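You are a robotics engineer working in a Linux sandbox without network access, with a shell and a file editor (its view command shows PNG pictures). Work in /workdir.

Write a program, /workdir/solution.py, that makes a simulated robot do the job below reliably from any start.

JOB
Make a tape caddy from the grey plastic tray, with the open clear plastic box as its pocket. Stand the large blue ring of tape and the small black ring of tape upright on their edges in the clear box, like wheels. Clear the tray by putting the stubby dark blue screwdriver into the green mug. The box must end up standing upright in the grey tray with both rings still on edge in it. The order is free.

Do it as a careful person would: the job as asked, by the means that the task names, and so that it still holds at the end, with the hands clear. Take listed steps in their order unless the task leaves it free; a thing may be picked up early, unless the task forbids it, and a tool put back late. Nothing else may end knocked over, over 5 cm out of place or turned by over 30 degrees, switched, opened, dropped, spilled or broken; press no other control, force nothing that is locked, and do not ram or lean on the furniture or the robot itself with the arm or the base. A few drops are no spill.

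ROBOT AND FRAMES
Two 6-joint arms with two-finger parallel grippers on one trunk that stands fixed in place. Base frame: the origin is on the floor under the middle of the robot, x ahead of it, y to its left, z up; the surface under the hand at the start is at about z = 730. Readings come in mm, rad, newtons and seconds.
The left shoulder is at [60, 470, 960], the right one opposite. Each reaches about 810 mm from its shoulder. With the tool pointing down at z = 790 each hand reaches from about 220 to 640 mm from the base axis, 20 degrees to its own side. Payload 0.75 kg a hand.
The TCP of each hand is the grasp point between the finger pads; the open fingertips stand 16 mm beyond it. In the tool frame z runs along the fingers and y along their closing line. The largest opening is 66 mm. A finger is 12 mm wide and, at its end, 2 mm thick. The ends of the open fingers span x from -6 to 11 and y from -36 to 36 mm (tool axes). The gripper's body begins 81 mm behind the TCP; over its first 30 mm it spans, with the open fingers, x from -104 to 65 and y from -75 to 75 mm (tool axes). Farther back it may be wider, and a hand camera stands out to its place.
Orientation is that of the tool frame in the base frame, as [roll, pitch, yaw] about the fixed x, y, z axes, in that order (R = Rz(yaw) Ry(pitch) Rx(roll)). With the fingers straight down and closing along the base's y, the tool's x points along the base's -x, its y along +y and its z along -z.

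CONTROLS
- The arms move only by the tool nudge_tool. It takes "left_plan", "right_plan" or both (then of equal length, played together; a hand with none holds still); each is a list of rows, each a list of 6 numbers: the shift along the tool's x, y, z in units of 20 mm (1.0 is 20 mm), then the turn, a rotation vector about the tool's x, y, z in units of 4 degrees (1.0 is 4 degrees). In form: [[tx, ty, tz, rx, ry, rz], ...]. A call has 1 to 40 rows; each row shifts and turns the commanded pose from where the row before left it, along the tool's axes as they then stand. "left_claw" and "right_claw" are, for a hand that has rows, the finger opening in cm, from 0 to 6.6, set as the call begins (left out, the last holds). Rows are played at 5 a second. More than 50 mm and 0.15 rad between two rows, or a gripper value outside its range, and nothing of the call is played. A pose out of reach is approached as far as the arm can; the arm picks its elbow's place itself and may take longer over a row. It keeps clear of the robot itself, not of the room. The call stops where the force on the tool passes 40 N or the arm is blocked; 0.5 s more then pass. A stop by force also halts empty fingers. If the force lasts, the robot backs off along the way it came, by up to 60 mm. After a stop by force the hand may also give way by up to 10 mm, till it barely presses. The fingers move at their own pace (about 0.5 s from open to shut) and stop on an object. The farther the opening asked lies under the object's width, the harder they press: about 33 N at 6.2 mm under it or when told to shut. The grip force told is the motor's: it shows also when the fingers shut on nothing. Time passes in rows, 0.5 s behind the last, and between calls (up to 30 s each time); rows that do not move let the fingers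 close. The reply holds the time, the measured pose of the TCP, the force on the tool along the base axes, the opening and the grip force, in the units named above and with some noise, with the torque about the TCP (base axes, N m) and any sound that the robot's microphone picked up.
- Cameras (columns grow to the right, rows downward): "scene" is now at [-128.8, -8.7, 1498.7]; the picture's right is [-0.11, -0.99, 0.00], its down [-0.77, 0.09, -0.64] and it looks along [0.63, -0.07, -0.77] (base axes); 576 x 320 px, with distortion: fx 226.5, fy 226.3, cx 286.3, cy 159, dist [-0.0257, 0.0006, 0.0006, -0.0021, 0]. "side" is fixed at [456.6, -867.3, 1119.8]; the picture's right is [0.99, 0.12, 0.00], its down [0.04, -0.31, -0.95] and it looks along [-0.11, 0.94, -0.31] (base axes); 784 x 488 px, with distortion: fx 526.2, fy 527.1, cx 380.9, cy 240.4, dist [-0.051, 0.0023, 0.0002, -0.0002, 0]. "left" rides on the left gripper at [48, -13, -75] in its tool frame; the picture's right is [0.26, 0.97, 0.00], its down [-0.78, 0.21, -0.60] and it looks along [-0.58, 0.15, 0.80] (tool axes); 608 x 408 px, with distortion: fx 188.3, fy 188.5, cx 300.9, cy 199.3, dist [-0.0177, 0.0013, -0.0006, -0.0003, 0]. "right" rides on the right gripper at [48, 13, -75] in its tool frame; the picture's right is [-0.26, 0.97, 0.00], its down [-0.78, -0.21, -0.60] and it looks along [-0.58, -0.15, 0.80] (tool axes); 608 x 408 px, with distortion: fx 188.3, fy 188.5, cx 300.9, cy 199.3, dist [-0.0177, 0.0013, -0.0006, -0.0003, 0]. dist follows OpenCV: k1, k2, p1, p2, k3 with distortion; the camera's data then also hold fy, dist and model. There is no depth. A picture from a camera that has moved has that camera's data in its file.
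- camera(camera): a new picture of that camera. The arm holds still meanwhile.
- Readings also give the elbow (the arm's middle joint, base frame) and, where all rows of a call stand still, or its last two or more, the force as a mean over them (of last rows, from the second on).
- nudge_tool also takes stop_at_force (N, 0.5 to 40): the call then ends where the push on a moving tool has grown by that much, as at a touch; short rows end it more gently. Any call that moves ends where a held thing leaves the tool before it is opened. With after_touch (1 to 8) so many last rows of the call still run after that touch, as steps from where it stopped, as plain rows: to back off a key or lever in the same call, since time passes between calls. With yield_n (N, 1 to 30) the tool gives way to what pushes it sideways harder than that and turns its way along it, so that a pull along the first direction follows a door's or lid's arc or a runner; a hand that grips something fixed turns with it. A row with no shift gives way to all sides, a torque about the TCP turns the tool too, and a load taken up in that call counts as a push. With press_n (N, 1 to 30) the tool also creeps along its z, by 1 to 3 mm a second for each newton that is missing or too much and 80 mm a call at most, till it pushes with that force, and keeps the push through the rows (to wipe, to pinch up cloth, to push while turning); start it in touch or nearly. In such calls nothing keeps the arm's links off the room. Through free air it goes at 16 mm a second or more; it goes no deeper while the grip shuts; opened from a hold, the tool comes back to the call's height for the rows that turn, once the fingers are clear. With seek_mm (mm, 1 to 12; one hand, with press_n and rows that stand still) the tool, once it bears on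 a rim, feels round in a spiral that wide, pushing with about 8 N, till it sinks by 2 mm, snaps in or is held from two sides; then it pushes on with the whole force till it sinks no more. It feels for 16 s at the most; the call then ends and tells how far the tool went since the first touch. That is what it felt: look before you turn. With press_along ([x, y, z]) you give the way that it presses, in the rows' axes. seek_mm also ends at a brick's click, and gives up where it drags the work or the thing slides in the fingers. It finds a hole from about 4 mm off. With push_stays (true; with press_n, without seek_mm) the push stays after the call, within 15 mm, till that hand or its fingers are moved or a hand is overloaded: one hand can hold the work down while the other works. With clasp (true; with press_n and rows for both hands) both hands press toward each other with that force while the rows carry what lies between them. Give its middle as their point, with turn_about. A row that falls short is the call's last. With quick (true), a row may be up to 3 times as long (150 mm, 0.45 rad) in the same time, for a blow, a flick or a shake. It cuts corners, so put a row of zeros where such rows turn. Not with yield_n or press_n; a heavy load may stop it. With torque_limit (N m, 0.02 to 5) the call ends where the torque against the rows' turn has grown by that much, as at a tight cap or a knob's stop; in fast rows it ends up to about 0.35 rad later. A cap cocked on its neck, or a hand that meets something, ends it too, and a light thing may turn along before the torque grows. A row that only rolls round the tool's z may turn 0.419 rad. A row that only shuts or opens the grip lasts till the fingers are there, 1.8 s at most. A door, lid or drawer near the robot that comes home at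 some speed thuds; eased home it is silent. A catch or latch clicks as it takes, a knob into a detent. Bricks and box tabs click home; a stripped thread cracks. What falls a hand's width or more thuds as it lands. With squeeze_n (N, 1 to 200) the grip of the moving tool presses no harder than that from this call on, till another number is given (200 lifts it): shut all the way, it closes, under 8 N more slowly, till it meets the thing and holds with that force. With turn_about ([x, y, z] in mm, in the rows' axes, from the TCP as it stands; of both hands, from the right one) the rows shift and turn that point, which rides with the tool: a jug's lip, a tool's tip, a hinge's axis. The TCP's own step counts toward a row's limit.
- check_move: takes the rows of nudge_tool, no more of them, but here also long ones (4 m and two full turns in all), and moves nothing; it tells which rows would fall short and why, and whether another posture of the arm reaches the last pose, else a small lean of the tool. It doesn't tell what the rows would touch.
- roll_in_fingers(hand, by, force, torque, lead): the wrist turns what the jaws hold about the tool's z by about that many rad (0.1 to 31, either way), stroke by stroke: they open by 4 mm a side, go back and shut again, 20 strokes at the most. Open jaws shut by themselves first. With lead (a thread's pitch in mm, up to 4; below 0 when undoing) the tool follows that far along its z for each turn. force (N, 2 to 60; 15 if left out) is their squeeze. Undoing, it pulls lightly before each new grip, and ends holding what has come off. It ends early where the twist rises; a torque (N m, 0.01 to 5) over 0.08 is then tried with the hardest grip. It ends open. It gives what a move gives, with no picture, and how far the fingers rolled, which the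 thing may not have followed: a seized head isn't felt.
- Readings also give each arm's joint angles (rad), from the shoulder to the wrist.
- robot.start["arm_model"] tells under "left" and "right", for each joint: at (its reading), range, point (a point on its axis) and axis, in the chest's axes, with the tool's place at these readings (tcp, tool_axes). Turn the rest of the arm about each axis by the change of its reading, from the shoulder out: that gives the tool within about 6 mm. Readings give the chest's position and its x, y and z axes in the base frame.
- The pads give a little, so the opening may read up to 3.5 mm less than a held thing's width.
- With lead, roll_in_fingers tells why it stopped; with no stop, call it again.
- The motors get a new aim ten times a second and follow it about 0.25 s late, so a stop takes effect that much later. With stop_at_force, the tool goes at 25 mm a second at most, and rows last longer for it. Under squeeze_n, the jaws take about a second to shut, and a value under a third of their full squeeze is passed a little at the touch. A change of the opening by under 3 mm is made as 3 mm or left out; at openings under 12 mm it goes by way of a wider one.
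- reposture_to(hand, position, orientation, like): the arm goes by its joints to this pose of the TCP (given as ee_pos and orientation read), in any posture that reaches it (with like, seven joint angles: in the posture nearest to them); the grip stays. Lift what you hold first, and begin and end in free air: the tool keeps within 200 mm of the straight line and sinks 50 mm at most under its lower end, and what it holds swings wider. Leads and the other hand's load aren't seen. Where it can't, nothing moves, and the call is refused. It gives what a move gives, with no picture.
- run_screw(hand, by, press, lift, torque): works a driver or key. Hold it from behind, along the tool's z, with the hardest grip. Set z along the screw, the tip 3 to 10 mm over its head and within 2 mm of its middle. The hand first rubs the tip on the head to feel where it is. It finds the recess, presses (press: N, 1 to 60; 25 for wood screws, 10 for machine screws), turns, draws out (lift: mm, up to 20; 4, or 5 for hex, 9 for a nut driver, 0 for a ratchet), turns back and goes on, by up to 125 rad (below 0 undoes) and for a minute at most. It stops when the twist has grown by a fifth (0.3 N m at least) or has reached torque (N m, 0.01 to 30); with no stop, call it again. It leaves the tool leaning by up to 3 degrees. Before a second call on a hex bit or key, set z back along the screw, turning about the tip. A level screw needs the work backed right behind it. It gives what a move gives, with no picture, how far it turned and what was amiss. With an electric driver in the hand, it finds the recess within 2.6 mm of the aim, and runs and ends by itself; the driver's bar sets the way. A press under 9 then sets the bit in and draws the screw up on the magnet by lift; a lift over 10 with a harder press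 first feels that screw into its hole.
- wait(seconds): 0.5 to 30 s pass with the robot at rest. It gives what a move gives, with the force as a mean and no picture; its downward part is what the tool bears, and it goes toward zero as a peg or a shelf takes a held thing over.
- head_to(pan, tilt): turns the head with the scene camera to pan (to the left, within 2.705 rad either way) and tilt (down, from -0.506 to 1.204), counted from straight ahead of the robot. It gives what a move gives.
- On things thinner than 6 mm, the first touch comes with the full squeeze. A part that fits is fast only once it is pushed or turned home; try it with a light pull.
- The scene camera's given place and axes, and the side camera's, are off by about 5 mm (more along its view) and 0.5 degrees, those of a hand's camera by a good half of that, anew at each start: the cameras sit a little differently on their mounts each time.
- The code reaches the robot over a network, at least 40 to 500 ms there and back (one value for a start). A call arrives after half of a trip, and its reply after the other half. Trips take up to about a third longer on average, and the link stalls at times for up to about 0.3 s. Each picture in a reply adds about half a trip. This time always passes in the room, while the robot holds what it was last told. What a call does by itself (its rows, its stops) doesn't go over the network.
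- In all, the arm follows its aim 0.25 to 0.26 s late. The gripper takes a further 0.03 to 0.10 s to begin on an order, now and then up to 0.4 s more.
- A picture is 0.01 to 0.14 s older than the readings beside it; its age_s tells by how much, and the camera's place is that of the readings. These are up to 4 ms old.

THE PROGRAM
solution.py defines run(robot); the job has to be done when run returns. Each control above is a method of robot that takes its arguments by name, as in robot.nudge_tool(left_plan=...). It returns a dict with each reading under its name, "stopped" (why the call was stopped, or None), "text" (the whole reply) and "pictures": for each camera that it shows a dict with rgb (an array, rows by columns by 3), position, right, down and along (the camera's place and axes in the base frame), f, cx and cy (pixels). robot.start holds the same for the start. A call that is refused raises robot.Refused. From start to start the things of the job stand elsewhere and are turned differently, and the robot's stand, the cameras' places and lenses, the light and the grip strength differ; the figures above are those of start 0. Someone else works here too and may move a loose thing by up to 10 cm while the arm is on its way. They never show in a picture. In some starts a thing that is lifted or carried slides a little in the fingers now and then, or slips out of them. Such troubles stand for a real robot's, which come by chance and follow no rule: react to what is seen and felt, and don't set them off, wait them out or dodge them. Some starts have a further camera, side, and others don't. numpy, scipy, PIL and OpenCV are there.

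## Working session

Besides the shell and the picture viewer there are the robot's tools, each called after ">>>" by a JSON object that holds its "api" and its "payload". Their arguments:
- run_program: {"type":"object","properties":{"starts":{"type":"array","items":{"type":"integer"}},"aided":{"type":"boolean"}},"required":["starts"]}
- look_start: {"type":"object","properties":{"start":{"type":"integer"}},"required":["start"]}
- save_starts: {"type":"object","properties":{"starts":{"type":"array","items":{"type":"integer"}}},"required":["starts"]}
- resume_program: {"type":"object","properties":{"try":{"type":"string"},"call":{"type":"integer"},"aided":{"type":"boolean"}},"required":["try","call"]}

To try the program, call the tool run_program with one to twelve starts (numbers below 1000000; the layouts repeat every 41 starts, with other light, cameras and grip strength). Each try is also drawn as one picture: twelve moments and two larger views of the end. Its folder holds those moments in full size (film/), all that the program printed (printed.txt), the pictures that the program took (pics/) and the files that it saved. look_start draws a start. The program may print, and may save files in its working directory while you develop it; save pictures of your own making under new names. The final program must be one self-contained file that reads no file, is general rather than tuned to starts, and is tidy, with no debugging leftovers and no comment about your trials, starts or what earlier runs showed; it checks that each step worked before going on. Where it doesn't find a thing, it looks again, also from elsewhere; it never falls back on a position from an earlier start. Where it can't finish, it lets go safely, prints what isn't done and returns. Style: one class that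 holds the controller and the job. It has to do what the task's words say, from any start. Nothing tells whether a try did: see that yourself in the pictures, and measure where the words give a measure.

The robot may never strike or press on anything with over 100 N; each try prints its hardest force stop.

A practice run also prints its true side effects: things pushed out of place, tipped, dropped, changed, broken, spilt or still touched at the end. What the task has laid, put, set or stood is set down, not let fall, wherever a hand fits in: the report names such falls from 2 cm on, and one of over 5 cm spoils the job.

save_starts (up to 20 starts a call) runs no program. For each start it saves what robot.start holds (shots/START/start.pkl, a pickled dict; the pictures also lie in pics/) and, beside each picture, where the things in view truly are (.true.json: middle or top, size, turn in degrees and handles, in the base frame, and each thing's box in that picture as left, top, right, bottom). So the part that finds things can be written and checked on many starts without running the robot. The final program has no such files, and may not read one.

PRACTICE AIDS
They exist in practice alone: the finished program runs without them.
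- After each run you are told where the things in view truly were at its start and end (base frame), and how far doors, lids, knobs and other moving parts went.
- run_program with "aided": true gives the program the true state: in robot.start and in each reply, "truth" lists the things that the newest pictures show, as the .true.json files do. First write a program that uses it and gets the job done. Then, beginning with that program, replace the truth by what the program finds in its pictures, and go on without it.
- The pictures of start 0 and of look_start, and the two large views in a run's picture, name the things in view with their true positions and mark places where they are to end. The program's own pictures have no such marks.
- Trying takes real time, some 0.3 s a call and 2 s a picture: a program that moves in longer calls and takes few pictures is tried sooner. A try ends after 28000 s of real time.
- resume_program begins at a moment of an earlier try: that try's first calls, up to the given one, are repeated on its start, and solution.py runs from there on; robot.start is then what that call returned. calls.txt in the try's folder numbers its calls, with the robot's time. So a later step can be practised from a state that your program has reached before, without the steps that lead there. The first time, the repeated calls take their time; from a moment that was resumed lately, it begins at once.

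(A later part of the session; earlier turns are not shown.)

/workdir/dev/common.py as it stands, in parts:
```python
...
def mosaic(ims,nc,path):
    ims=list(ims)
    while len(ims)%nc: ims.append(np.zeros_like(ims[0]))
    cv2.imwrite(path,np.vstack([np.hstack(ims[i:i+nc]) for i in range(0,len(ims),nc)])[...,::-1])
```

View /workdir/dev/m.png

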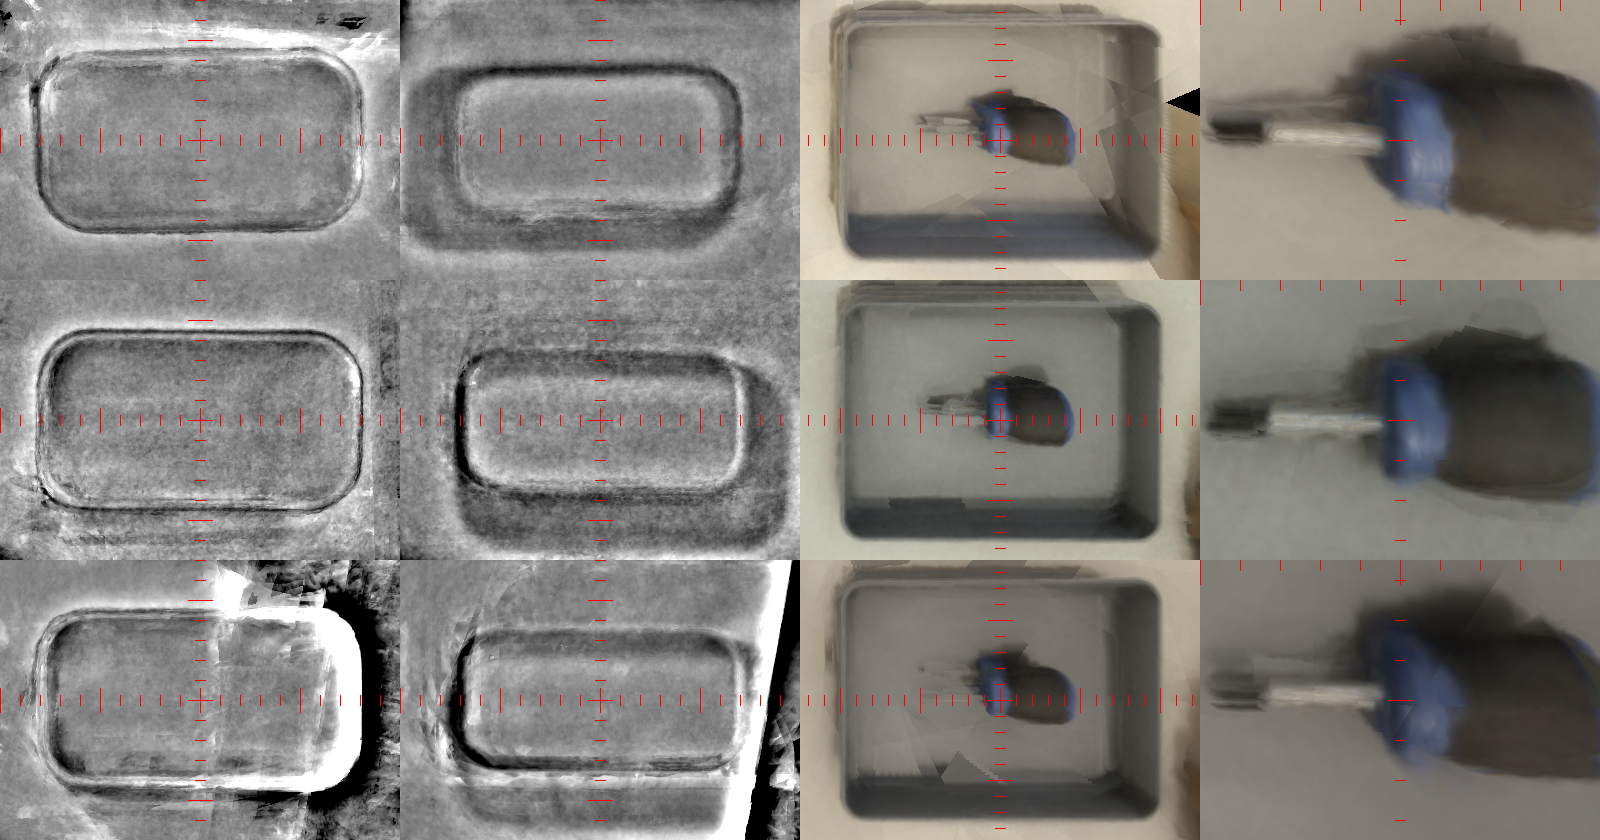

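```bash
cd /workdir; ls; ls dev runs; cat dev/common.py dev/kin.py
```

```text
dev
pics
runs
shots
solution.py
start0
dev:
cal0.pkl
cal1.pkl
cal3.pkl
cal8.pkl
common.py
exp2.py
exp3.py
fit1.py
kin.py
list.py
list2.py
m.png
m2.png
t1.py
t2.py
t3.py
t4.py
t5.py
t6.py
t7.py
t8.py
t9.py

runs:
003_start0
004_start0
004_start1
004_start3
004_start8
005_start7
import numpy as np, cv2, pickle, json, glob
from scipy.spatial.transform import Rotation as Rot
def Rz(d): return Rot.from_euler('z',d,degrees=True).as_matrix()
class Cam:
    def __init__(s,p):
        s.p=np.array(p['position'],float)
        R=np.array([p['right'],p['down'],p['along']],float).T
        u,_,v=np.linalg.svd(R); s.R=u@v
        s.f=np.array([p['f'],p.get('fy',p['f'])]);s.c=np.array([p['cx'],p['cy']]);s.d=np.array(p.get('dist',[0]*5),float)
        s.rgb=p.get('rgb')
    def proj(s,P,R=None,p=None):
        R=s.R if R is None else R;p=s.p if p is None else p
        q=(np.asarray(P,float)-p)@R
        z=np.maximum(q[...,2],1e-3);x=q[...,0]/z;y=q[...,1]/z
        r2=np.minimum(x*x+y*y,6);k1,k2,p1,p2,k3=s.d
        g=1+k1*r2+k2*r2*r2
        return np.stack([x*g+2*p1*x*y+p2*(r2+2*x*x),y*g+p1*(r2+2*y*y)+2*p2*x*y],-1)*s.f+s.c
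    def ray(s,uv):
        uv=np.asarray(uv,float).reshape(-1,1,2)
        K=np.array([[s.f[0],0,s.c[0]],[0,s.f[1],s.c[1]],[0,0,1]])
        n=cv2.undistortPoints(uv,K,s.d).reshape(-1,2)
        return np.c_[n,np.ones(len(n))]@s.R.T
    def onz(s,uv,z):
        d=s.ray(uv);return s.p+d*((z-s.p[2])/d[:,2])[:,None]
def circle(c,r,z,n=72):
    a=np.linspace(0,2*np.pi,n,endpoint=False);return np.c_[c[0]+r*np.cos(a),c[1]+r*np.sin(a),np.full(n,z)]
def rrect(c,yaw,L,W,r,z,n=8):
    P=[]
    for k,(sx,sy) in enumerate([(1,1),(-1,1),(-1,-1),(1,-1)]):
        for a in np.linspace(k*np.pi/2,(k+1)*np.pi/2,n):
            P.append([sx*(L/2-r)+r*np.cos(a),sy*(W/2-r)+r*np.sin(a),0])
    P=np.array(P)@Rz(yaw).T+[c[0],c[1],z]
    return P
def truth(r):
    return {t['name']+('_top' if 'top' in t else ''):t for t in r}
def draw(im,uv,col,S=1,closed=True):
    cv2.polylines(im,[np.round(np.clip((uv+0.5)*S-0.5,-5000,5000)*16).astype(np.int32)],closed,col,1,cv2.LINE_AA,4)
def mosaic(ims,nc,path):
    ims=list(ims)
    while len(ims)%nc: ims.append(np.zeros_like(ims[0]))
    cv2.imwrite(path,np.vstack([np.hstack(ims[i:i+nc]) for i in range(0,len(ims),nc)])[...,::-1])
import numpy as np, pickle, time
from scipy.spatial.transform import Rotation as Rot
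def rot(v): return Rot.from_rotvec(v).as_matrix()
def rvec(R): return Rot.from_matrix(R).as_rotvec()
X,Y,Z=np.eye(3)
def tool(az,tilt,roll=0):
    return rot(Z*np.radians(az))@rot(-Y*np.radians(tilt))@np.diag([-1.,1,-1])@rot(Z*np.radians(roll))
J=[0,1,3,4,5,6]
class Kin:
    def __init__(s,start,h):
        m=start['arm_model'][h]
        s.axis=np.array(m['axis'])[J];s.axis/=np.linalg.norm(s.axis,axis=1)[:,None]
        s.point=np.array(m['point'])[J]+start['chest position']
        s.range=np.array(m['range'])[J]
        u,_,v=np.linalg.svd(np.array(m['tool_axes']).T)
        s.p0=np.array(m['tcp'])+start['chest position'];s.R0=u@v
        s.p0,s.R0,s.point,s.axis=s.chain(-np.array(m['at'])[J])
        s.up=s.point[2]-s.point[1]; s.L1=np.linalg.norm(s.up); s.L2=np.linalg.norm(s.point[4]-s.point[2]); s.L3=np.linalg.norm(s.p0-s.point[4])
        s.sg=np.sign(s.axis[:,2])
    def chain(s,q):
        R=np.eye(3);t=np.zeros(3);P=[];A=[]
        for a,p,x in zip(s.axis,s.point,q):
            P.append(R@p+t);A.append(R@a)
            r=rot(a*x);t=t+R@(p-r@p);R=R@r
        return R@s.p0+t,R@s.R0,np.array(P),np.array(A)
    def fk(s,q): return s.chain(q)[:2]
    def ik(s,p,R,near=None):
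        w=p-s.L3*R[:,2]-s.point[1];d=np.linalg.norm(w)
        if d>s.L1+s.L2-3 or d<100: return None
        az=np.arctan2(w[1],w[0]);el=np.arctan2(np.hypot(w[0],w[1]),w[2])
        u=el-np.arccos((s.L1**2+d*d-s.L2**2)/(2*s.L1*d));f=el+np.arccos((s.L2**2+d*d-s.L1**2)/(2*s.L2*d))
        q2=u-np.arctan2(s.up[0],s.up[2])
        M=(rot(Z*az)@rot(Y*f)).T@R@s.R0.T
        a,b,c=Rot.from_matrix(M).as_euler('ZYZ')
        best=None
        for a,b,c in((a,b,c),(a+np.pi,-b,c+np.pi)):
            q=np.array([az*s.sg[0],q2,f-q2,a*s.sg[3],b,c*s.sg[5]]);q=(q+np.pi)%(2*np.pi)-np.pi
            if np.all(q>s.range[:,0]+.05)and np.all(q<s.range[:,1]-.05):
                cost=np.abs(q-near).sum() if near is not None else abs(q[3])
                if best is None or cost<best[0]: best=(cost,q)
        return None if best is None else best[1]
def pose(r,h):
    return np.array(r[h+'_ee_pos'],float), Rot.from_euler('xyz',r[h+'_orientation']).as_matrix()
def joints(r,h): return np.array(r[h+'_joint angles'])[J]
def torows(poses):
    return [[float(v) for v in np.r_[R0.T@(p1-p0)/20,np.degrees(rvec(R0.T@R1))/4]] for (p0,R0),(p1,R1) in zip(poses,poses[1:])]
```

```bash
cd /workdir; cat dev/fit1.py dev/t3.py dev/t7.py dev/list2.py; cat dev/exp3.py
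```

```text
from common import *
from kin import *
from scipy.ndimage import map_coordinates
def feats(rgb):
    im=cv2.GaussianBlur(rgb.astype(np.float32),(0,0),0.7)
    lum=im.mean(2);sel=(lum>np.percentile(lum,70))&(im.max(2)<250)
    w=np.median(im[sel],0) if sel.sum()>500 else np.full(3,250.)
    n=im/w;l=n.mean(2)
    return {'blue':(n[...,2]-n[...,0])/(l+.35)*.8,'dark':-l,'green':n[...,1]-(n[...,0]+n[...,2])/2,'red':n[...,0]-n[...,1]}
def outline(loop,nrm,z0,z1,c):
    # prism silhouettes: returns points and outward offsets
    side=np.einsum('ij,ij->i',nrm[:,:2],c[:2]-loop[:,:2])>0
    P=loop.copy();P[:,2]=np.where(side,z0,z1)
    return P,side
def ring(c0,cam,Ro,Rc,W,feat,n=48):
    a=np.linspace(0,2*np.pi,n,endpoint=False);N=np.c_[np.cos(a),np.sin(a),0*a];T=np.c_[-np.sin(a),np.cos(a),0*a]
    o=np.array([c0[0],c0[1],730.])
    P,side=outline(N*Ro,N,0,W,cam-o)
    return [(P+o,T,feat,1,np.where(side,.02,1)),(N*Rc+o+[0,0,W],T,feat,-1,np.ones(n))]
def rloop(L,W,r,step=6):
    P=[];N=[]
    for k,(sx,sy) in enumerate([(1,1),(-1,1),(-1,-1),(1,-1)]):
        c=np.array([sx*(L/2-r),sy*(W/2-r),0])
        for a in (np.arange(3)+.5)/3*np.pi/2+k*np.pi/2:
            n=np.array([np.cos(a),np.sin(a),0]);P.append(c+r*n);N.append(n)
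        a=(k+1)*np.pi/2;n=np.array([np.cos(a),np.sin(a),0]);t=np.array([-n[1],n[0],0]);ln=(L if k%2==0 else W)-2*r
        m=int(ln/step)
        for s in (np.arange(m)+.5)/m*ln: P.append(c+r*n+s*t);N.append(n)
    return np.array(P),np.array(N)
def tray(c0,cam):
    P,N=rloop(200,150,14);o=np.array([c0[0],c0[1],730.]);T=np.c_[-N[:,1],N[:,0],0*N[:,0]]
    P,side=outline(P,N,0,32,cam-o)
    return [((P+o)[~side],T[~side],'dark',1,np.ones((~side).sum()))]
def mug(t,cam):
    y=np.radians(t['yaw']);c0=np.array(t['centre'][:2])-19*np.array([np.cos(y),np.sin(y)])
    a=np.linspace(0,2*np.pi,48,endpoint=False);N=np.c_[np.cos(a),np.sin(a),0*a];T=np.c_[-np.sin(a),np.cos(a),0*a]
    o=np.array([c0[0],c0[1],730.]);P,side=outline(N*39,N,95,95,cam-o)
    return [((P+o)[side],T[side],'green',-1,np.ones(side.sum()))]
def table(tr):
    x0=tr[0]-XE;y0=tr[1]+YE
    s=np.linspace(-700,-20,40);P1=np.c_[0*s+x0,y0+s,0*s+730];s=np.linspace(20,450,25);P2=np.c_[x0+s,0*s+y0,0*s+730]
    return [(P1,np.tile([0,-1.,0],(40,1)),'dark',-1,np.ones(40)*.7),(P2,np.tile([-1.,0,0],(25,1)),'dark',-1,np.ones(25)*.7)]
XE,YE=380,550
def profiles(C,F,mask,curves,R,p,L):
    out=[]
    for P,T,feat,sg,w in curves:
        if not len(P): continue
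        uv=C.proj(P,R,p);t=C.proj(P+T,R,p)-uv;t/=np.linalg.norm(t,axis=1)[:,None]+1e-9
        n=np.c_[-t[:,1],t[:,0]]  # outward for ccw seen from above
        ok=(((P-p)@R)[:,2]>20)&(uv[:,0]>3)&(uv[:,0]<604)&(uv[:,1]>3)&(uv[:,1]<404)
        ok[ok]=~mask[uv[ok,1].astype(int),uv[ok,0].astype(int)]
        if ok.any(): out.append((P[ok],uv[ok],n[ok],feat,sg,w[ok]))
    return out
def samp(I,uv): 
    return cv2.remap(I,uv[...,0].astype(np.float32),uv[...,1].astype(np.float32),cv2.INTER_LINEAR,borderMode=cv2.BORDER_REPLICATE)
SC={'blue':.06,'dark':.1,'green':.04}
def fit(C,F,mask,build,R,p,Ls=(22,16,10,6,4,3,3)):
    R0,p0=R,p
    for it,L in enumerate(Ls):
        rows=[];res=[];ws=[];pts=[]
        for P,uv,n,feat,sg,w in profiles(C,F,mask,build(p),R,p,L):
            s=np.arange(-L-1,L+1.01,.5);g=uv[:,None]+s[None,:,None]*n[:,None]
            v=samp(F[feat],g);d=sg*(v[:,:-4]-v[:,4:])/2/SC[feat];s=s[2:-2]
            d=d*(samp(mask.astype(np.float32),g)[:,2:-2]<.01)
            k=np.argmax(d*(1-.4*(s/L)**2),1);k=np.clip(k,1,len(s)-2);i=np.arange(len(k))
            a,b,c=d[i,k-1],d[i,k],d[i,k+1];off=s[k]+.5*np.clip((a-c)/(2*np.minimum(a-2*b+c,-1e-6)),-1,1)
            Jm=[]
            for j in range(6):
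                e=np.zeros(6);e[j]=1e-4 if j<3 else 1e-2
                Jm.append(np.einsum('ij,ij->i',C.proj(P,rot(e[:3])@R,p+e[3:])-uv,n)/e[j])
            rows.append(np.array(Jm).T);res.append(off);ws.append(w*np.clip(b-.25,0,1));pts.append(uv+off[:,None]*n)
        if not rows: return R,p,None,None,None
        A=np.vstack(rows);r=np.concatenate(res);w=np.concatenate(ws)
        Pm=np.diag([1/.06**2]*3+[1/12**2]*3)*(1 if L<7 else 8);x0=np.r_[rvec(R@R0.T),p-p0];x=np.zeros(6)
        for k in range(8):
            sig=max(.5,L/2*.7**k);ww=w/(1+((r-A@x)/sig)**2)**2
            H=A.T@(A*ww[:,None])+Pm;x=np.linalg.solve(H,A.T@(ww*r)-Pm@x0)
        R=rot(x[:3])@R;p=p+x[3:]
    return R,p,H-Pm,np.vstack(pts)[ww>.2],(ww>.2).mean()
def fingermask(L,h):
    ims=np.array([r['pictures'][h]['rgb'].mean(2) for r in L if h in r['pictures']])
    m=(np.percentile(ims,85,axis=0)<105).astype(np.uint8);m[:110]=0
    return cv2.dilate(m,np.ones((7,7)))>0
if __name__=='__main__':
    import sys
    s=int(sys.argv[1]);L=pickle.load(open(f'../runs/004_start{s}/log.pkl','rb'));T={}
    for i,r in enumerate(L):
        T.update(truth(r.get('truth',[])))
        if 'right_ee_pos' not in r: L[i]={**L[i-1],**r}
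    def build(p): return ring(T['masking tape']['centre'],p,56,41,25,'blue')+ring(T['insulating tape']['centre'],p,31,20.5,19,'dark',32)+tray(T['ball tray_top']['top'],p)+mug(T['mug'],p)+(table(T['ball tray_top']['top']) if TAB else [])
    out=[];ims=[];TAB=len(sys.argv)>2
    for h in('right','left'):
        mask=fingermask(L,h)
        for i,r in enumerate(L):
            if h not in r['pictures']: continue
            C=Cam(r['pictures'][h]);F=feats(C.rgb)
            R,p,H,pts,fr=fit(C,F,mask,build,C.R,C.p)
            if H is None: continue
            im=C.rgb.copy()
            for P,uv,n,*_ in profiles(C,F,mask,build(p)+table(T['ball tray_top']['top']),R,p,1):
                for u in uv: cv2.circle(im,tuple(np.round(u*16).astype(int)),16,(255,0,255),-1,cv2.LINE_AA,4)
            ims.append(im)
            sd=np.sqrt(np.diag(np.linalg.inv(H+np.eye(6)*1e-6)))
            Rt=pose(r,h)[1]
            if TAB<2: print(h[0],i,np.round(np.degrees(Rt.T@rvec(R@C.R.T)),1),np.round(Rt.T@(p-C.p),1),np.round(np.degrees(sd[:3].max()),2),np.round(sd[3:].max(),1),round(fr,2))
            out.append(dict(h=h,i=i,q=joints(r,h),tp=pose(r,h),C=(C.p,C.R),true=(p,R),H=H,fr=fr,qcmd=L[i-1].get('qcmd'),qprev=L[i-1].get('qprev')))
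    pickle.dump(out,open(f'cal{s}.pkl','wb'));mosaic(ims[1:7],3,'m.png')
from fit1 import *
np.set_printoptions(linewidth=200,suppress=True,precision=2)
def grav(K,q):
    p,R,P,A=K.chain(q)
    ms=[(0.79,(P[1]+P[2]*2)/3,1),(0.32,(P[2]+P[3])/2,2),(0.41,(P[3]+P[4])/2,3),(0.11,P[4]+R[:,2]*40,4),(0.6,p+R@[-25,0,-100],5)]
    t=np.zeros(6)
    for m,c,j in ms:
        for k in range(j+1): t[k]+=A[k]@np.cross(c-P[k],[0,0,-9.81*m])/1000
    return t
def design(K,c,mode):
    q=c['q'];p,R,P,A=K.chain(q);cp=c['C'][0]
    Jq=np.array([np.r_[a,np.cross(a,cp-x)] for a,x in zip(A,P)]).T*np.pi/180
    t=grav(K,q);cols=[Jq];pri=[2.]*6
    cols.append(np.block([[R*np.pi/180,0*R],[0*R,R]]));pri+=[.4]*3+[3]*3
    if 'g' in mode: cols.append((Jq*t)[:,1:]);pri+=[.5,.5,3,3,3]
    if 'b' in mode:
        sg=np.sign(c['qcmd']-c['qprev']) if c['qcmd'] is not None else np.zeros(6)
        cols.append(Jq*sg);pri+=[1]*6
    if 's' in mode: cols.append((Jq*np.tanh(t/.03))[:,3:]);pri+=[1]*3
    if 'l' in mode: cols.append(Jq*(q-[.6,.5,1.3,0,1.2,0]));pri+=[1]*6
    if 't' in mode: cols.append(np.block([[R*np.pi/180,0*R],[np.cross(R.T,cp-p).T*np.pi/180,R]])[:,:3]);pri+=[3]*3
    if 'w' in mode: cols.append(np.block([[np.eye(3)*np.pi/180,0*R],[np.cross(np.eye(3),cp-P[0]).T*np.pi/180,np.eye(3)]]));pri+=[1]*3+[5]*3
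    if 'v' in mode: cols.append(np.vstack([np.zeros((3,3)),np.eye(3)]));pri+=[5]*3
    if 'r' in mode: cols.append(np.vstack([np.eye(3),np.cross(np.eye(3),cp-P[0]).T])[:,:2]*np.pi/180);pri+=[1]*2
    if 'k' in mode: cols.append(np.array([np.r_[0,0,0,(P[2]-P[1])/300],np.r_[0,0,0,(P[4]-P[2])/300],np.r_[0,0,0,A[1]]]).T);pri+=[3]*3
    return np.hstack(cols),np.array(pri)
if __name__=='__main__':
  for mode in ['','g','v','r','k','w','gw','gv','gvb','gvs','gvl','gvk']:
    tot=[];par=[]
    for s in (0,1,3,8):
        st=pickle.load(open(f'../shots/{s}/start.pkl','rb'));cal=pickle.load(open(f'cal{s}.pkl','rb'))
        for h in('right','left'):
            K=Kin(st,h);D=[]
            for c in cal:
                if c['h']!=h: continue
                cov=np.linalg.inv(c['H']+np.eye(6)*1e-6)
                if np.sqrt(np.diag(cov))[3:].max()>2.5: continue
                e=np.r_[rvec(c['true'][1]@c['C'][1].T),c['true'][0]-c['C'][0]]
                W=np.linalg.inv(cov+np.diag([.003**2]*3+[.7**2]*3));A,pri=design(K,c,mode);D.append((A,e,W))
            def solve(D):
                w=np.ones(len(D))
                for it in range(5):
                    x=np.linalg.solve(sum(k*A.T@W@A for (A,e,W),k in zip(D,w))+np.diag(1/pri**2),sum(k*A.T@W@e for (A,e,W),k in zip(D,w)))
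                    w=np.array([1/(1+(e-A@x)@W@(e-A@x)/20) for A,e,W in D])
                return x
            par.append(solve(D))
            if h=='right':
              for i,(A,e,W) in enumerate(D):
                r=e-A@solve(D[:i]+D[i+1:]);tot.append([np.degrees(np.linalg.norm(r[:3])),np.linalg.norm(r[3:]),np.degrees(np.linalg.norm(e[:3])),np.linalg.norm(e[3:])])
    print(mode,len(tot),'LOO median',np.median(tot,0),'p85',np.percentile(tot,85,axis=0))
    if mode in('w','gv'): print(np.array(par))
from fit1 import *
from scipy.optimize import least_squares
np.set_printoptions(linewidth=200,suppress=True,precision=2)
L=pickle.load(open('../runs/005_start7/log.pkl','rb'))
def toolcam(r,p,h):
    C=Cam(p);tp,tR=pose(r,h);C.p=tR.T@(C.p-tp);C.R=tR.T@C.R;return C
views=[]
for i,r in enumerate(L):
    if i and 'right' in r['pictures'] and 'right_ee_pos' in L[i-1] and L[i-1].get('qcmd') is None: views.append((toolcam(L[i-1],r['pictures']['right'],'right'),L[i-1]['right_width'],0))
print([v[1] for v in views],views[0][0].p,views[0][0].R)
C=views[0][0]
def tri(obs):
    f=lambda X:np.concatenate([C.proj([X[0],s*(w/2+X[1]),X[2]])-uv for s,w,uv in obs]);r=least_squares(f,[0,0,0.]);return r.x,np.abs(r.fun).max()
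w=[v[1] for v in views]
print('A',tri([(-1,w[0],(240,171)),(1,w[0],(367,139)),(-1,w[1],(262,165)),(1,w[1],(339,145)),(-1,w[2],(280,160)),(1,w[2],(320,150))]))
print('B',tri([(-1,w[0],(246,184)),(1,w[0],(366,153)),(-1,w[1],(268,179)),(1,w[1],(339,158))]))
print('C',tri([(-1,w[0],(216,348)),(1,w[0],(459,330)),(-1,w[1],(246,346)),(1,w[1],(416,333)),(-1,w[2],(275,345))]))
print('D',tri([(-1,w[0],(113,238)),(1,w[0],(518,147)),(-1,w[1],(138,230)),(1,w[1],(465,157))]))
print('bulge outer',tri([(-1,w[0],(6,290)),(-1,w[1],(49,282)),(-1,w[2],(87,277)),(1,w[2],(540,228)),(1,w[3],(450,245)),(-1,w[3],(134,262))]))
print('base outer',tri([(1,w[3],(529,376)),(-1,w[3],(88,395))]))
print('hole',tri([(-1,w[0],(99,341)),(1,w[0],(568,291)),(-1,w[1],(151,338)),(1,w[1],(468,304))]))
G=np.array([[6,0,16],[-6,0,16],[-20,3,-50],[25,18,-35.]])
G=np.array([tri([(-1,w[0],a),(1,w[0],b)])[0] for a,b in(((240,171),(367,139)),((246,184),(366,153)),((216,348),(459,330)),((113,238),(518,147)))])
G=np.vstack([G,G[0]+[0,1,0],G[1]])
for s in range(30):
    st=pickle.load(open(f'../shots/{s}/start.pkl','rb'))
    for h in('left','right'): views.append((toolcam(st,st['pictures'][h],h),66.1,len(views)-3))
def pts(G,w):
    P=[];T=[];sg=[]
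    for s in(-1,1):
        V=np.c_[G[:,0],s*(w/2+G[:,1]),G[:,2]]
        for a,b,ts in((V[0],V[1],np.linspace(.3,.7,3)),(V[5],V[2],np.linspace(.08,.8,10)),(V[3],V[4],np.linspace(.25,.93,10))):
            for t in ts: P.append(a+t*(b-a));T.append((b-a)/np.linalg.norm(b-a)*s)
    return np.array(P),np.array(T)
M=np.zeros((61,6))
for it,Lr in enumerate((14,10,6,3,3,2)):
    obs=[]
    for C,w,k in views:
        R=rot(M[k,:3])@C.R;p=C.p+M[k,3:];P,T=pts(G,w);uv=C.proj(P,R,p);t=C.proj(P+T,R,p)-uv;t/=np.linalg.norm(t,axis=1)[:,None];n=np.c_[-t[:,1],t[:,0]]
        F=feats(C.rgb)['dark'];s=np.arange(-Lr-1,Lr+1.01,.25);v=samp(F,uv[:,None]+s[None,:,None]*n[:,None]);d=(v[:,:-8]-v[:,8:])/2;s=s[4:-4]
        j=d.argmax(1);obs.append((uv+s[j][:,None]*n,n,(d.max(1)>.11)*(w>10)))
    free=it>=3
    def f(x):
        Gx=G+x[:18].reshape(6,3)*free;m=x[18:].reshape(-1,6);r=[x[:18]/3,(m[:,:3]/.004).ravel(),(m[:,3:]/2).ravel()]
        for (C,w,k),(u,n,ok) in zip(views,obs): 
            e=np.einsum('ij,ij->i',C.proj(pts(Gx,w)[0],rot(m[k,:3])@C.R,C.p+m[k,3:])-u,n)*ok/.4;c=Lr/2;r.append(c*np.sign(e)*np.sqrt(np.log1p((e/c)**2)))
        return np.concatenate(r)
    from scipy.sparse import lil_matrix
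    n0=18+61*6;Sp=lil_matrix((n0+46*len(views),n0));Sp[:18,:18]=np.eye(18)
    for k in range(61): Sp[18+3*k:21+3*k,18+6*k:24+6*k]=1;Sp[18+183+3*k:21+183+3*k,18+6*k:24+6*k]=1
    for i,(C,w,k) in enumerate(views): Sp[n0+46*i:n0+46*i+46,:18]=1;Sp[n0+46*i:n0+46*i+46,18+6*k:24+6*k]=1
    r=least_squares(f,np.r_[np.zeros(18),M.ravel()],jac_sparsity=Sp,x_scale=np.r_[np.ones(18),np.tile([.01]*3+[1]*3,61)],max_nfev=25)
    G=G+r.x[:18].reshape(6,3)*free;M=r.x[18:].reshape(-1,6);print(it,np.sqrt(np.mean(r.fun[n0:]**2))*.4)
print(G);print(np.degrees(M[:,:3]).std(0),M[:,3:].mean(0),M[:,3:].std(0),np.abs(M[:,3:]).max(0))
for s in(0,1,3,8): print(s,M[2+2*s,3:],M[1+2*s,3:])
import json,glob,pickle,sys
for s in range(int(sys.argv[1]),int(sys.argv[2])):
    th={}
    for f in glob.glob(f'shots/{s}/pics/*.true.json'):
        for t in json.load(open(f))['things']:
            th[(t['name'],'top' in t)]=t
    st=pickle.load(open(f'shots/{s}/start.pkl','rb'))
    def g(n,top=False):
        t=th.get((n,top))
        if t is None: return '-'
        c=t.get('centre',t.get('top'))
        return '(%4d,%4d,%4s)'%(c[0],c[1],int(t.get('yaw',0)))
    print('%2d'%s,'tray',g('ball tray',True),'sd',g('stubby screwdriver'),'box',g('spares box'),'blue',g('masking tape'),'blk',g('insulating tape'),'mug',g('mug'),list(st['pictures'])[3:], sorted(set(k[0] for k in th)-{'ball tray','stubby screwdriver','spares box','masking tape','insulating tape','mug','sponge','ball tube','ball tube cap','lid','usb stick'}))
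LOG=[]
def run(robot):
    r=robot.start;LOG.append(dict(r))
    K={h:Kin(r,h) for h in('left','right')}
    cmd={h:pose(r,h) for h in K}
    qc={h:joints(r,h) for h in K}
    def go(h,q,**k):
        n=int(np.ceil(np.abs(q-qc[h]).sum()/0.1))+1
        while True:
            ps=[cmd[h]]+[K[h].fk(qc[h]+(q-qc[h])*t) for t in np.linspace(0,1,n+1)[1:]]
            rows=torows(ps);a=np.array(rows)
            if np.linalg.norm(a[:,:3],axis=1).max()<2 and np.linalg.norm(a[:,3:],axis=1).max()<1.9: break
            n+=2
        for i in range(0,len(rows),40):
            rr=robot.nudge_tool(**{h+'_plan':rows[i:i+40]},**k)
            if rr['stopped']: print('STOP',rr['stopped'])
        rr['qprev']=qc[h];cmd[h]=ps[-1];qc[h]=q;rr['qcmd']=q;rr['hand']=h
        LOG.append(rr)
        if 0: print(h,np.round(q,2),np.round(np.degrees(joints(rr,h)-q),2),np.round(pose(rr,h)[0]-cmd[h][0],1))
    def cam(c):
        rr=robot.camera(camera=c);LOG.append(rr);return rr
    home={'left':K['left'].ik(np.array([280,450,1080.]),tool(0,0)),'right':K['right'].ik(np.array([280,-520,1080.]),tool(0,0))}
    for h in K: go(h,home[h])
    cam('scene')
    h='right'
    go(h,K[h].ik(np.array([470,-540,900.]),tool(-20,-25,0)) if 0 else K[h].ik(np.array([480,-560,900.]),tool(90,0)))
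    cam('side');cam('right')
    go(h,K[h].ik(np.array([480,-560,900.]),tool(0,0)));cam('side')
    go(h,K[h].ik(np.array([450,-130,900.]),tool(70,30,180)))
    go(h,K[h].ik(np.array([450,-130,815.]),tool(70,30,180)))
    for w in (6.6,4,2,0):
        LOG.append(robot.nudge_tool(right_plan=[[0]*6]*3,right_claw=w));cam('right')
    go(h,K[h].ik(np.array([450,-130,900.]),tool(70,30,180)))
    # small moves, for the friction model
    for p0,R in (([450,-200,880.],tool(30,0)),([620,-220,880.],tool(0,35))):
        go(h,K[h].ik(np.array(p0),R))
        for d in ([0,0,-20],[0,0,-30],[0,0,-35],[0,0,-38],[0,0,-35],[0,0,-30],[0,0,-20],[0,0,-10],[0,0,0],[0,0,10],[0,3,10],[0,6,10],[0,10,10],[0,7,10],[0,4,10],[0,0,10],[-5,0,10],[-10,0,10],[-5,0,10],[0,0,10]):
            go(h,K[h].ik(np.array(p0)+d,R,qc[h]))
    pickle.dump(LOG,open('log.pkl','wb'))
```

View /workdir/start0/pics/000_scene.png

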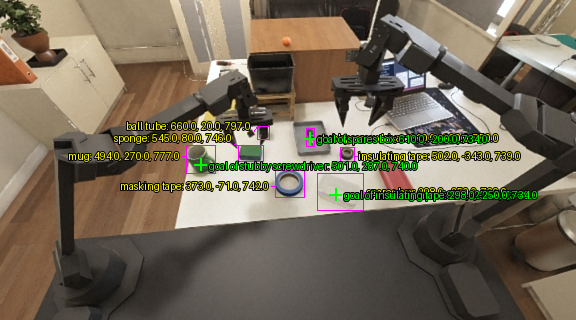

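```bash
cd /workdir; python3 dev/list2.py 0 30; cd dev; cat > t10.py <<'E'
from common import *
L=pickle.load(open('../runs/004_start1/log.pkl','rb'))
ims=[r['pictures']['right']['rgb'] for r in L if 'right' in r['pictures']]
mosaic([ims[i] for i in (1,4,7,10,13,16)],3,'m.png')
print(L[0]['truth'])
E
python3 t10.py
```

```text
 0 tray ( 610,-200, -90) sd ( 610,-200, 180) box ( 298,-250,  57) blue ( 373, -71,  -7) blk ( 502,-343, -41) mug ( 494, 270,-113) ['side'] []
 1 tray ( 660,-200, -90) sd ( 660,-200, 180) box ( 472,-245,  89) blue ( 466, -44, -12) blk ( 545,-378,   6) mug ( 493, 242,-153) ['side'] []
 2 tray ( 610,-250, -90) sd ( 610,-250,-180) box ( 320,-395,  18) blue ( 356,-128,  95) blk ( 496,-394, 116) mug ( 548, 201,  80) ['side'] []
 3 tray ( 610,-150, -90) sd ( 610,-150,-180) box ( 385,-282,-178) blue ( 367, -42,-169) blk ( 503,-388,-114) mug ( 468, 299, -22) ['side'] []
 4 tray ( 660,-200, -90) sd ( 660,-200, 180) box ( 418,-317, 129) blue ( 363, -60,  -8) blk ( 554,-397,  87) mug ( 570, 249,  -6) ['side'] []
 5 tray ( 660,-200, -90) sd ( 660,-200, 180) box ( 411,-330, 114) blue ( 364,  10, -22) blk ( 586,-450, -86) mug ( 574, 236, -94) ['side'] []
 6 tray ( 660,-200, -90) sd ( 660,-200, 180) box ( 365,-247, 100) blue ( 444,  79,  89) blk ( 536,-449,  75) mug ( 574, 229, 171) ['side'] []
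 7 tray ( 610,-150, -90) sd ( 610,-150, 180) box ( 356,-195, -12) blue ( 338,  87,-145) blk ( 579,-401,  44) mug ( 499, 303, 158) ['side'] []
 8 tray ( 660,-200, -90) sd ( 660,-200,-180) box ( 364,-228, 170) blue ( 335, -43, -95) blk ( 499,-351, 123) mug ( 533, 225, -56) ['side'] []
 9 tray ( 660,-150, -90) sd ( 660,-150, 180) box ( 384,-266, 102) blue ( 354, -35,  68) blk ( 503,-284, 160) mug ( 596, 310,  69) ['side'] []
10 tray ( 660,-200, -90) sd ( 660,-200, 180) box ( 367,-190,  10) blue ( 416,  27,   2) blk ( 453,-355, 159) mug ( 523, 306,-155) ['side'] []
11 tray ( 660,-250, -90) sd ( 660,-250, 180) box ( 345,-277, 159) blue ( 412, -15,  71) blk ( 450,-408,  -9) mug ( 640, 204,-147) ['side'] []
12 tray ( 660,-250, -90) sd ( 660,-250, 180) box ( 373,-283,-140) blue ( 402, -13, -47) blk ( 514,-433,-112) mug ( 630, 214, -16) ['side'] []
13 tray ( 660,-150, -90) sd ( 660,-150, 180) box ( 345,-190,-180) blue ( 465, -38, -87) blk ( 539,-281,-107) mug ( 518, 309, 170) ['side'] []
14 tray ( 610,-200, -90) sd ( 610,-200, 180) box ( 364,-288,-136) blue ( 361,  87, 153) blk ( 500,-436,  80) mug ( 564, 228, -41) ['side'] []
15 tray ( 660,-200, -90) sd ( 660,-200,-180) box ( 381,-318, 168) blue ( 389,-124,  33) blk ( 541,-381, -61) mug ( 615, 258,  16) ['side'] []
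16 tray ( 610,-200, -90) sd ( 610,-200, 180) box ( 352,-219,-171) blue ( 320,  23, 147) blk ( 392,-373,  40) mug ( 432, 294, 120) ['side'] []
17 tray ( 660,-250, -90) sd ( 660,-250,-180) box ( 402,-269, -60) blue ( 468,  -3,  21) blk ( 527,-433, -79) mug ( 589, 216, -90) ['side'] []
18 tray ( 610,-200, -90) sd ( 610,-200, 180) box ( 367,-290,-127) blue ( 298,-101,-109) blk ( 500,-370, 180) mug ( 589, 254,-120) ['side'] []
19 tray ( 610,-200, -90) sd ( 610,-200, 180) box ( 323,-343,-180) blue ( 286, -78,  87) blk ( 451,-368,   2) mug ( 543, 229,  53) ['side'] []
20 tray ( 610,-200, -90) sd ( 610,-200,-180) box ( 289,-327, 114) blue ( 395, -88, 132) blk ( 452,-389,-132) mug ( 498, 232, -86) ['side'] []
21 tray ( 660,-150, -90) sd ( 660,-150, 180) box ( 362,-222, 163) blue ( 360,  42,  95) blk ( 480,-340, -93) mug ( 596, 285, -35) ['side'] []
22 tray ( 660,-150, -90) sd ( 660,-150, 180) box ( 402,-189, -10) blue ( 443,  54,  13) blk ( 547,-356, -23) mug ( 485, 277, 178) ['side'] []
23 tray ( 610,-200, -90) sd ( 610,-200, 180) box ( 377,-229,  33) blue ( 378, -58, -88) blk ( 410,-362,  82) mug ( 543, 206,-154) ['side'] []
24 tray ( 610,-150, -90) sd ( 610,-150, 180) box ( 317,-192, 137) blue ( 275,  37,  -4) blk ( 461,-285, -64) mug ( 595, 277, -26) ['side'] []
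25 tray ( 610,-150, -90) sd ( 610,-150,-180) box ( 358,-214,-132) blue ( 312, -24,  71) blk ( 582,-412,  95) mug ( 447, 326, -75) ['side'] []
26 tray ( 610,-200, -90) sd ( 610,-200, 180) box ( 353,-333, 179) blue ( 365,  49,  19) blk ( 495,-355,  17) mug ( 553, 276,  97) ['side'] []
27 tray ( 660,-250, -90) sd ( 660,-250,-180) box ( 459,-180, -75) blue ( 468,  37, 169) blk ( 454,-420,-110) mug ( 533, 232, -63) ['side'] []
28 tray ( 660,-200, -90) sd ( 660,-200,-180) box ( 404,-279, -84) blue ( 357,  26, 180) blk ( 541,-412,-116) mug ( 537, 272, 127) ['side'] []
29 tray ( 610,-250, -90) sd ( 610,-250, 180) box ( 357,-299, 140) blue ( 349, -76,   6) blk ( 525,-497,-117) mug ( 504, 195,-171) ['side'] []
[{'name': 'masking tape', 'centre': [466.0, -44.0, 742.0], 'size': [112.0, 112.0, 25.0], 'yaw': -12.0, 'tilt': 0, 'foot_top_z': [730.0, 755.0]}, {'name': 'spares box', 'top': [472.0, -245.0, 734.0], 'size': [130.0, 58.0], 'yaw': 89.0}, {'name': 'insulating tape', 'centre': [545.0, -378.0, 739.0], 'size': [62.0, 62.0, 19.0], 'yaw': 6.0, 'tilt': 0, 'foot_top_z': [730.0, 749.0]}, {'name': 'stubby screwdriver', 'centre': [660.0, -200.0, 750.0], 'size': [95.0, 36.0, 33.0], 'yaw': 180.0, 'tilt': 0, 'foot_top_z': [734.0, 767.0], 'handles': [[686.0, -200.0, 750.0]]}, {'name': 'mug', 'centre': [493.0, 242.0, 777.0], 'size': [116.0, 78.0, 95.0], 'yaw': -153.0, 'tilt': 0, 'foot_top_z': [730.0, 825.0], 'handles': [[446.0, 217.0, 785.0]]}, {'name': 'spares box', 'centre': [472.0, -245.0, 760.0], 'size': [162.0, 90.0, 61.0], 'yaw': 89.0, 'tilt': 0, 'foot_top_z': [730.0, 791.0]}, {'name': 'ball tray', 'top': [660.0, -200.0, 734.0], 'size': [144.0, 194.0], 'yaw': -90.0}, {'name': 'sponge', 'centre': [595.0, 80.0, 746.0], 'corners': [[617.0, 30.0, 733.0], [632.0, 119.0, 733.0], [573.0, 129.0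, 747.0], [558.0, 41.0, 759.0]], 'top_z': 762.0}, {'name': 'ball tube cap', 'centre': [710.0, 20.0, 868.0], 'size': [56.0, 56.0, 22.0], 'yaw': 180.0, 'tilt': 0, 'foot_top_z': [857.0, 879.0]}, {'name': 'ball tube', 'centre': [710.0, 20.0, 797.0], 'size': [49.0, 49.0, 135.0], 'yaw': 180.0, 'tilt': 0, 'foot_top_z': [730.0, 865.0]}]
```

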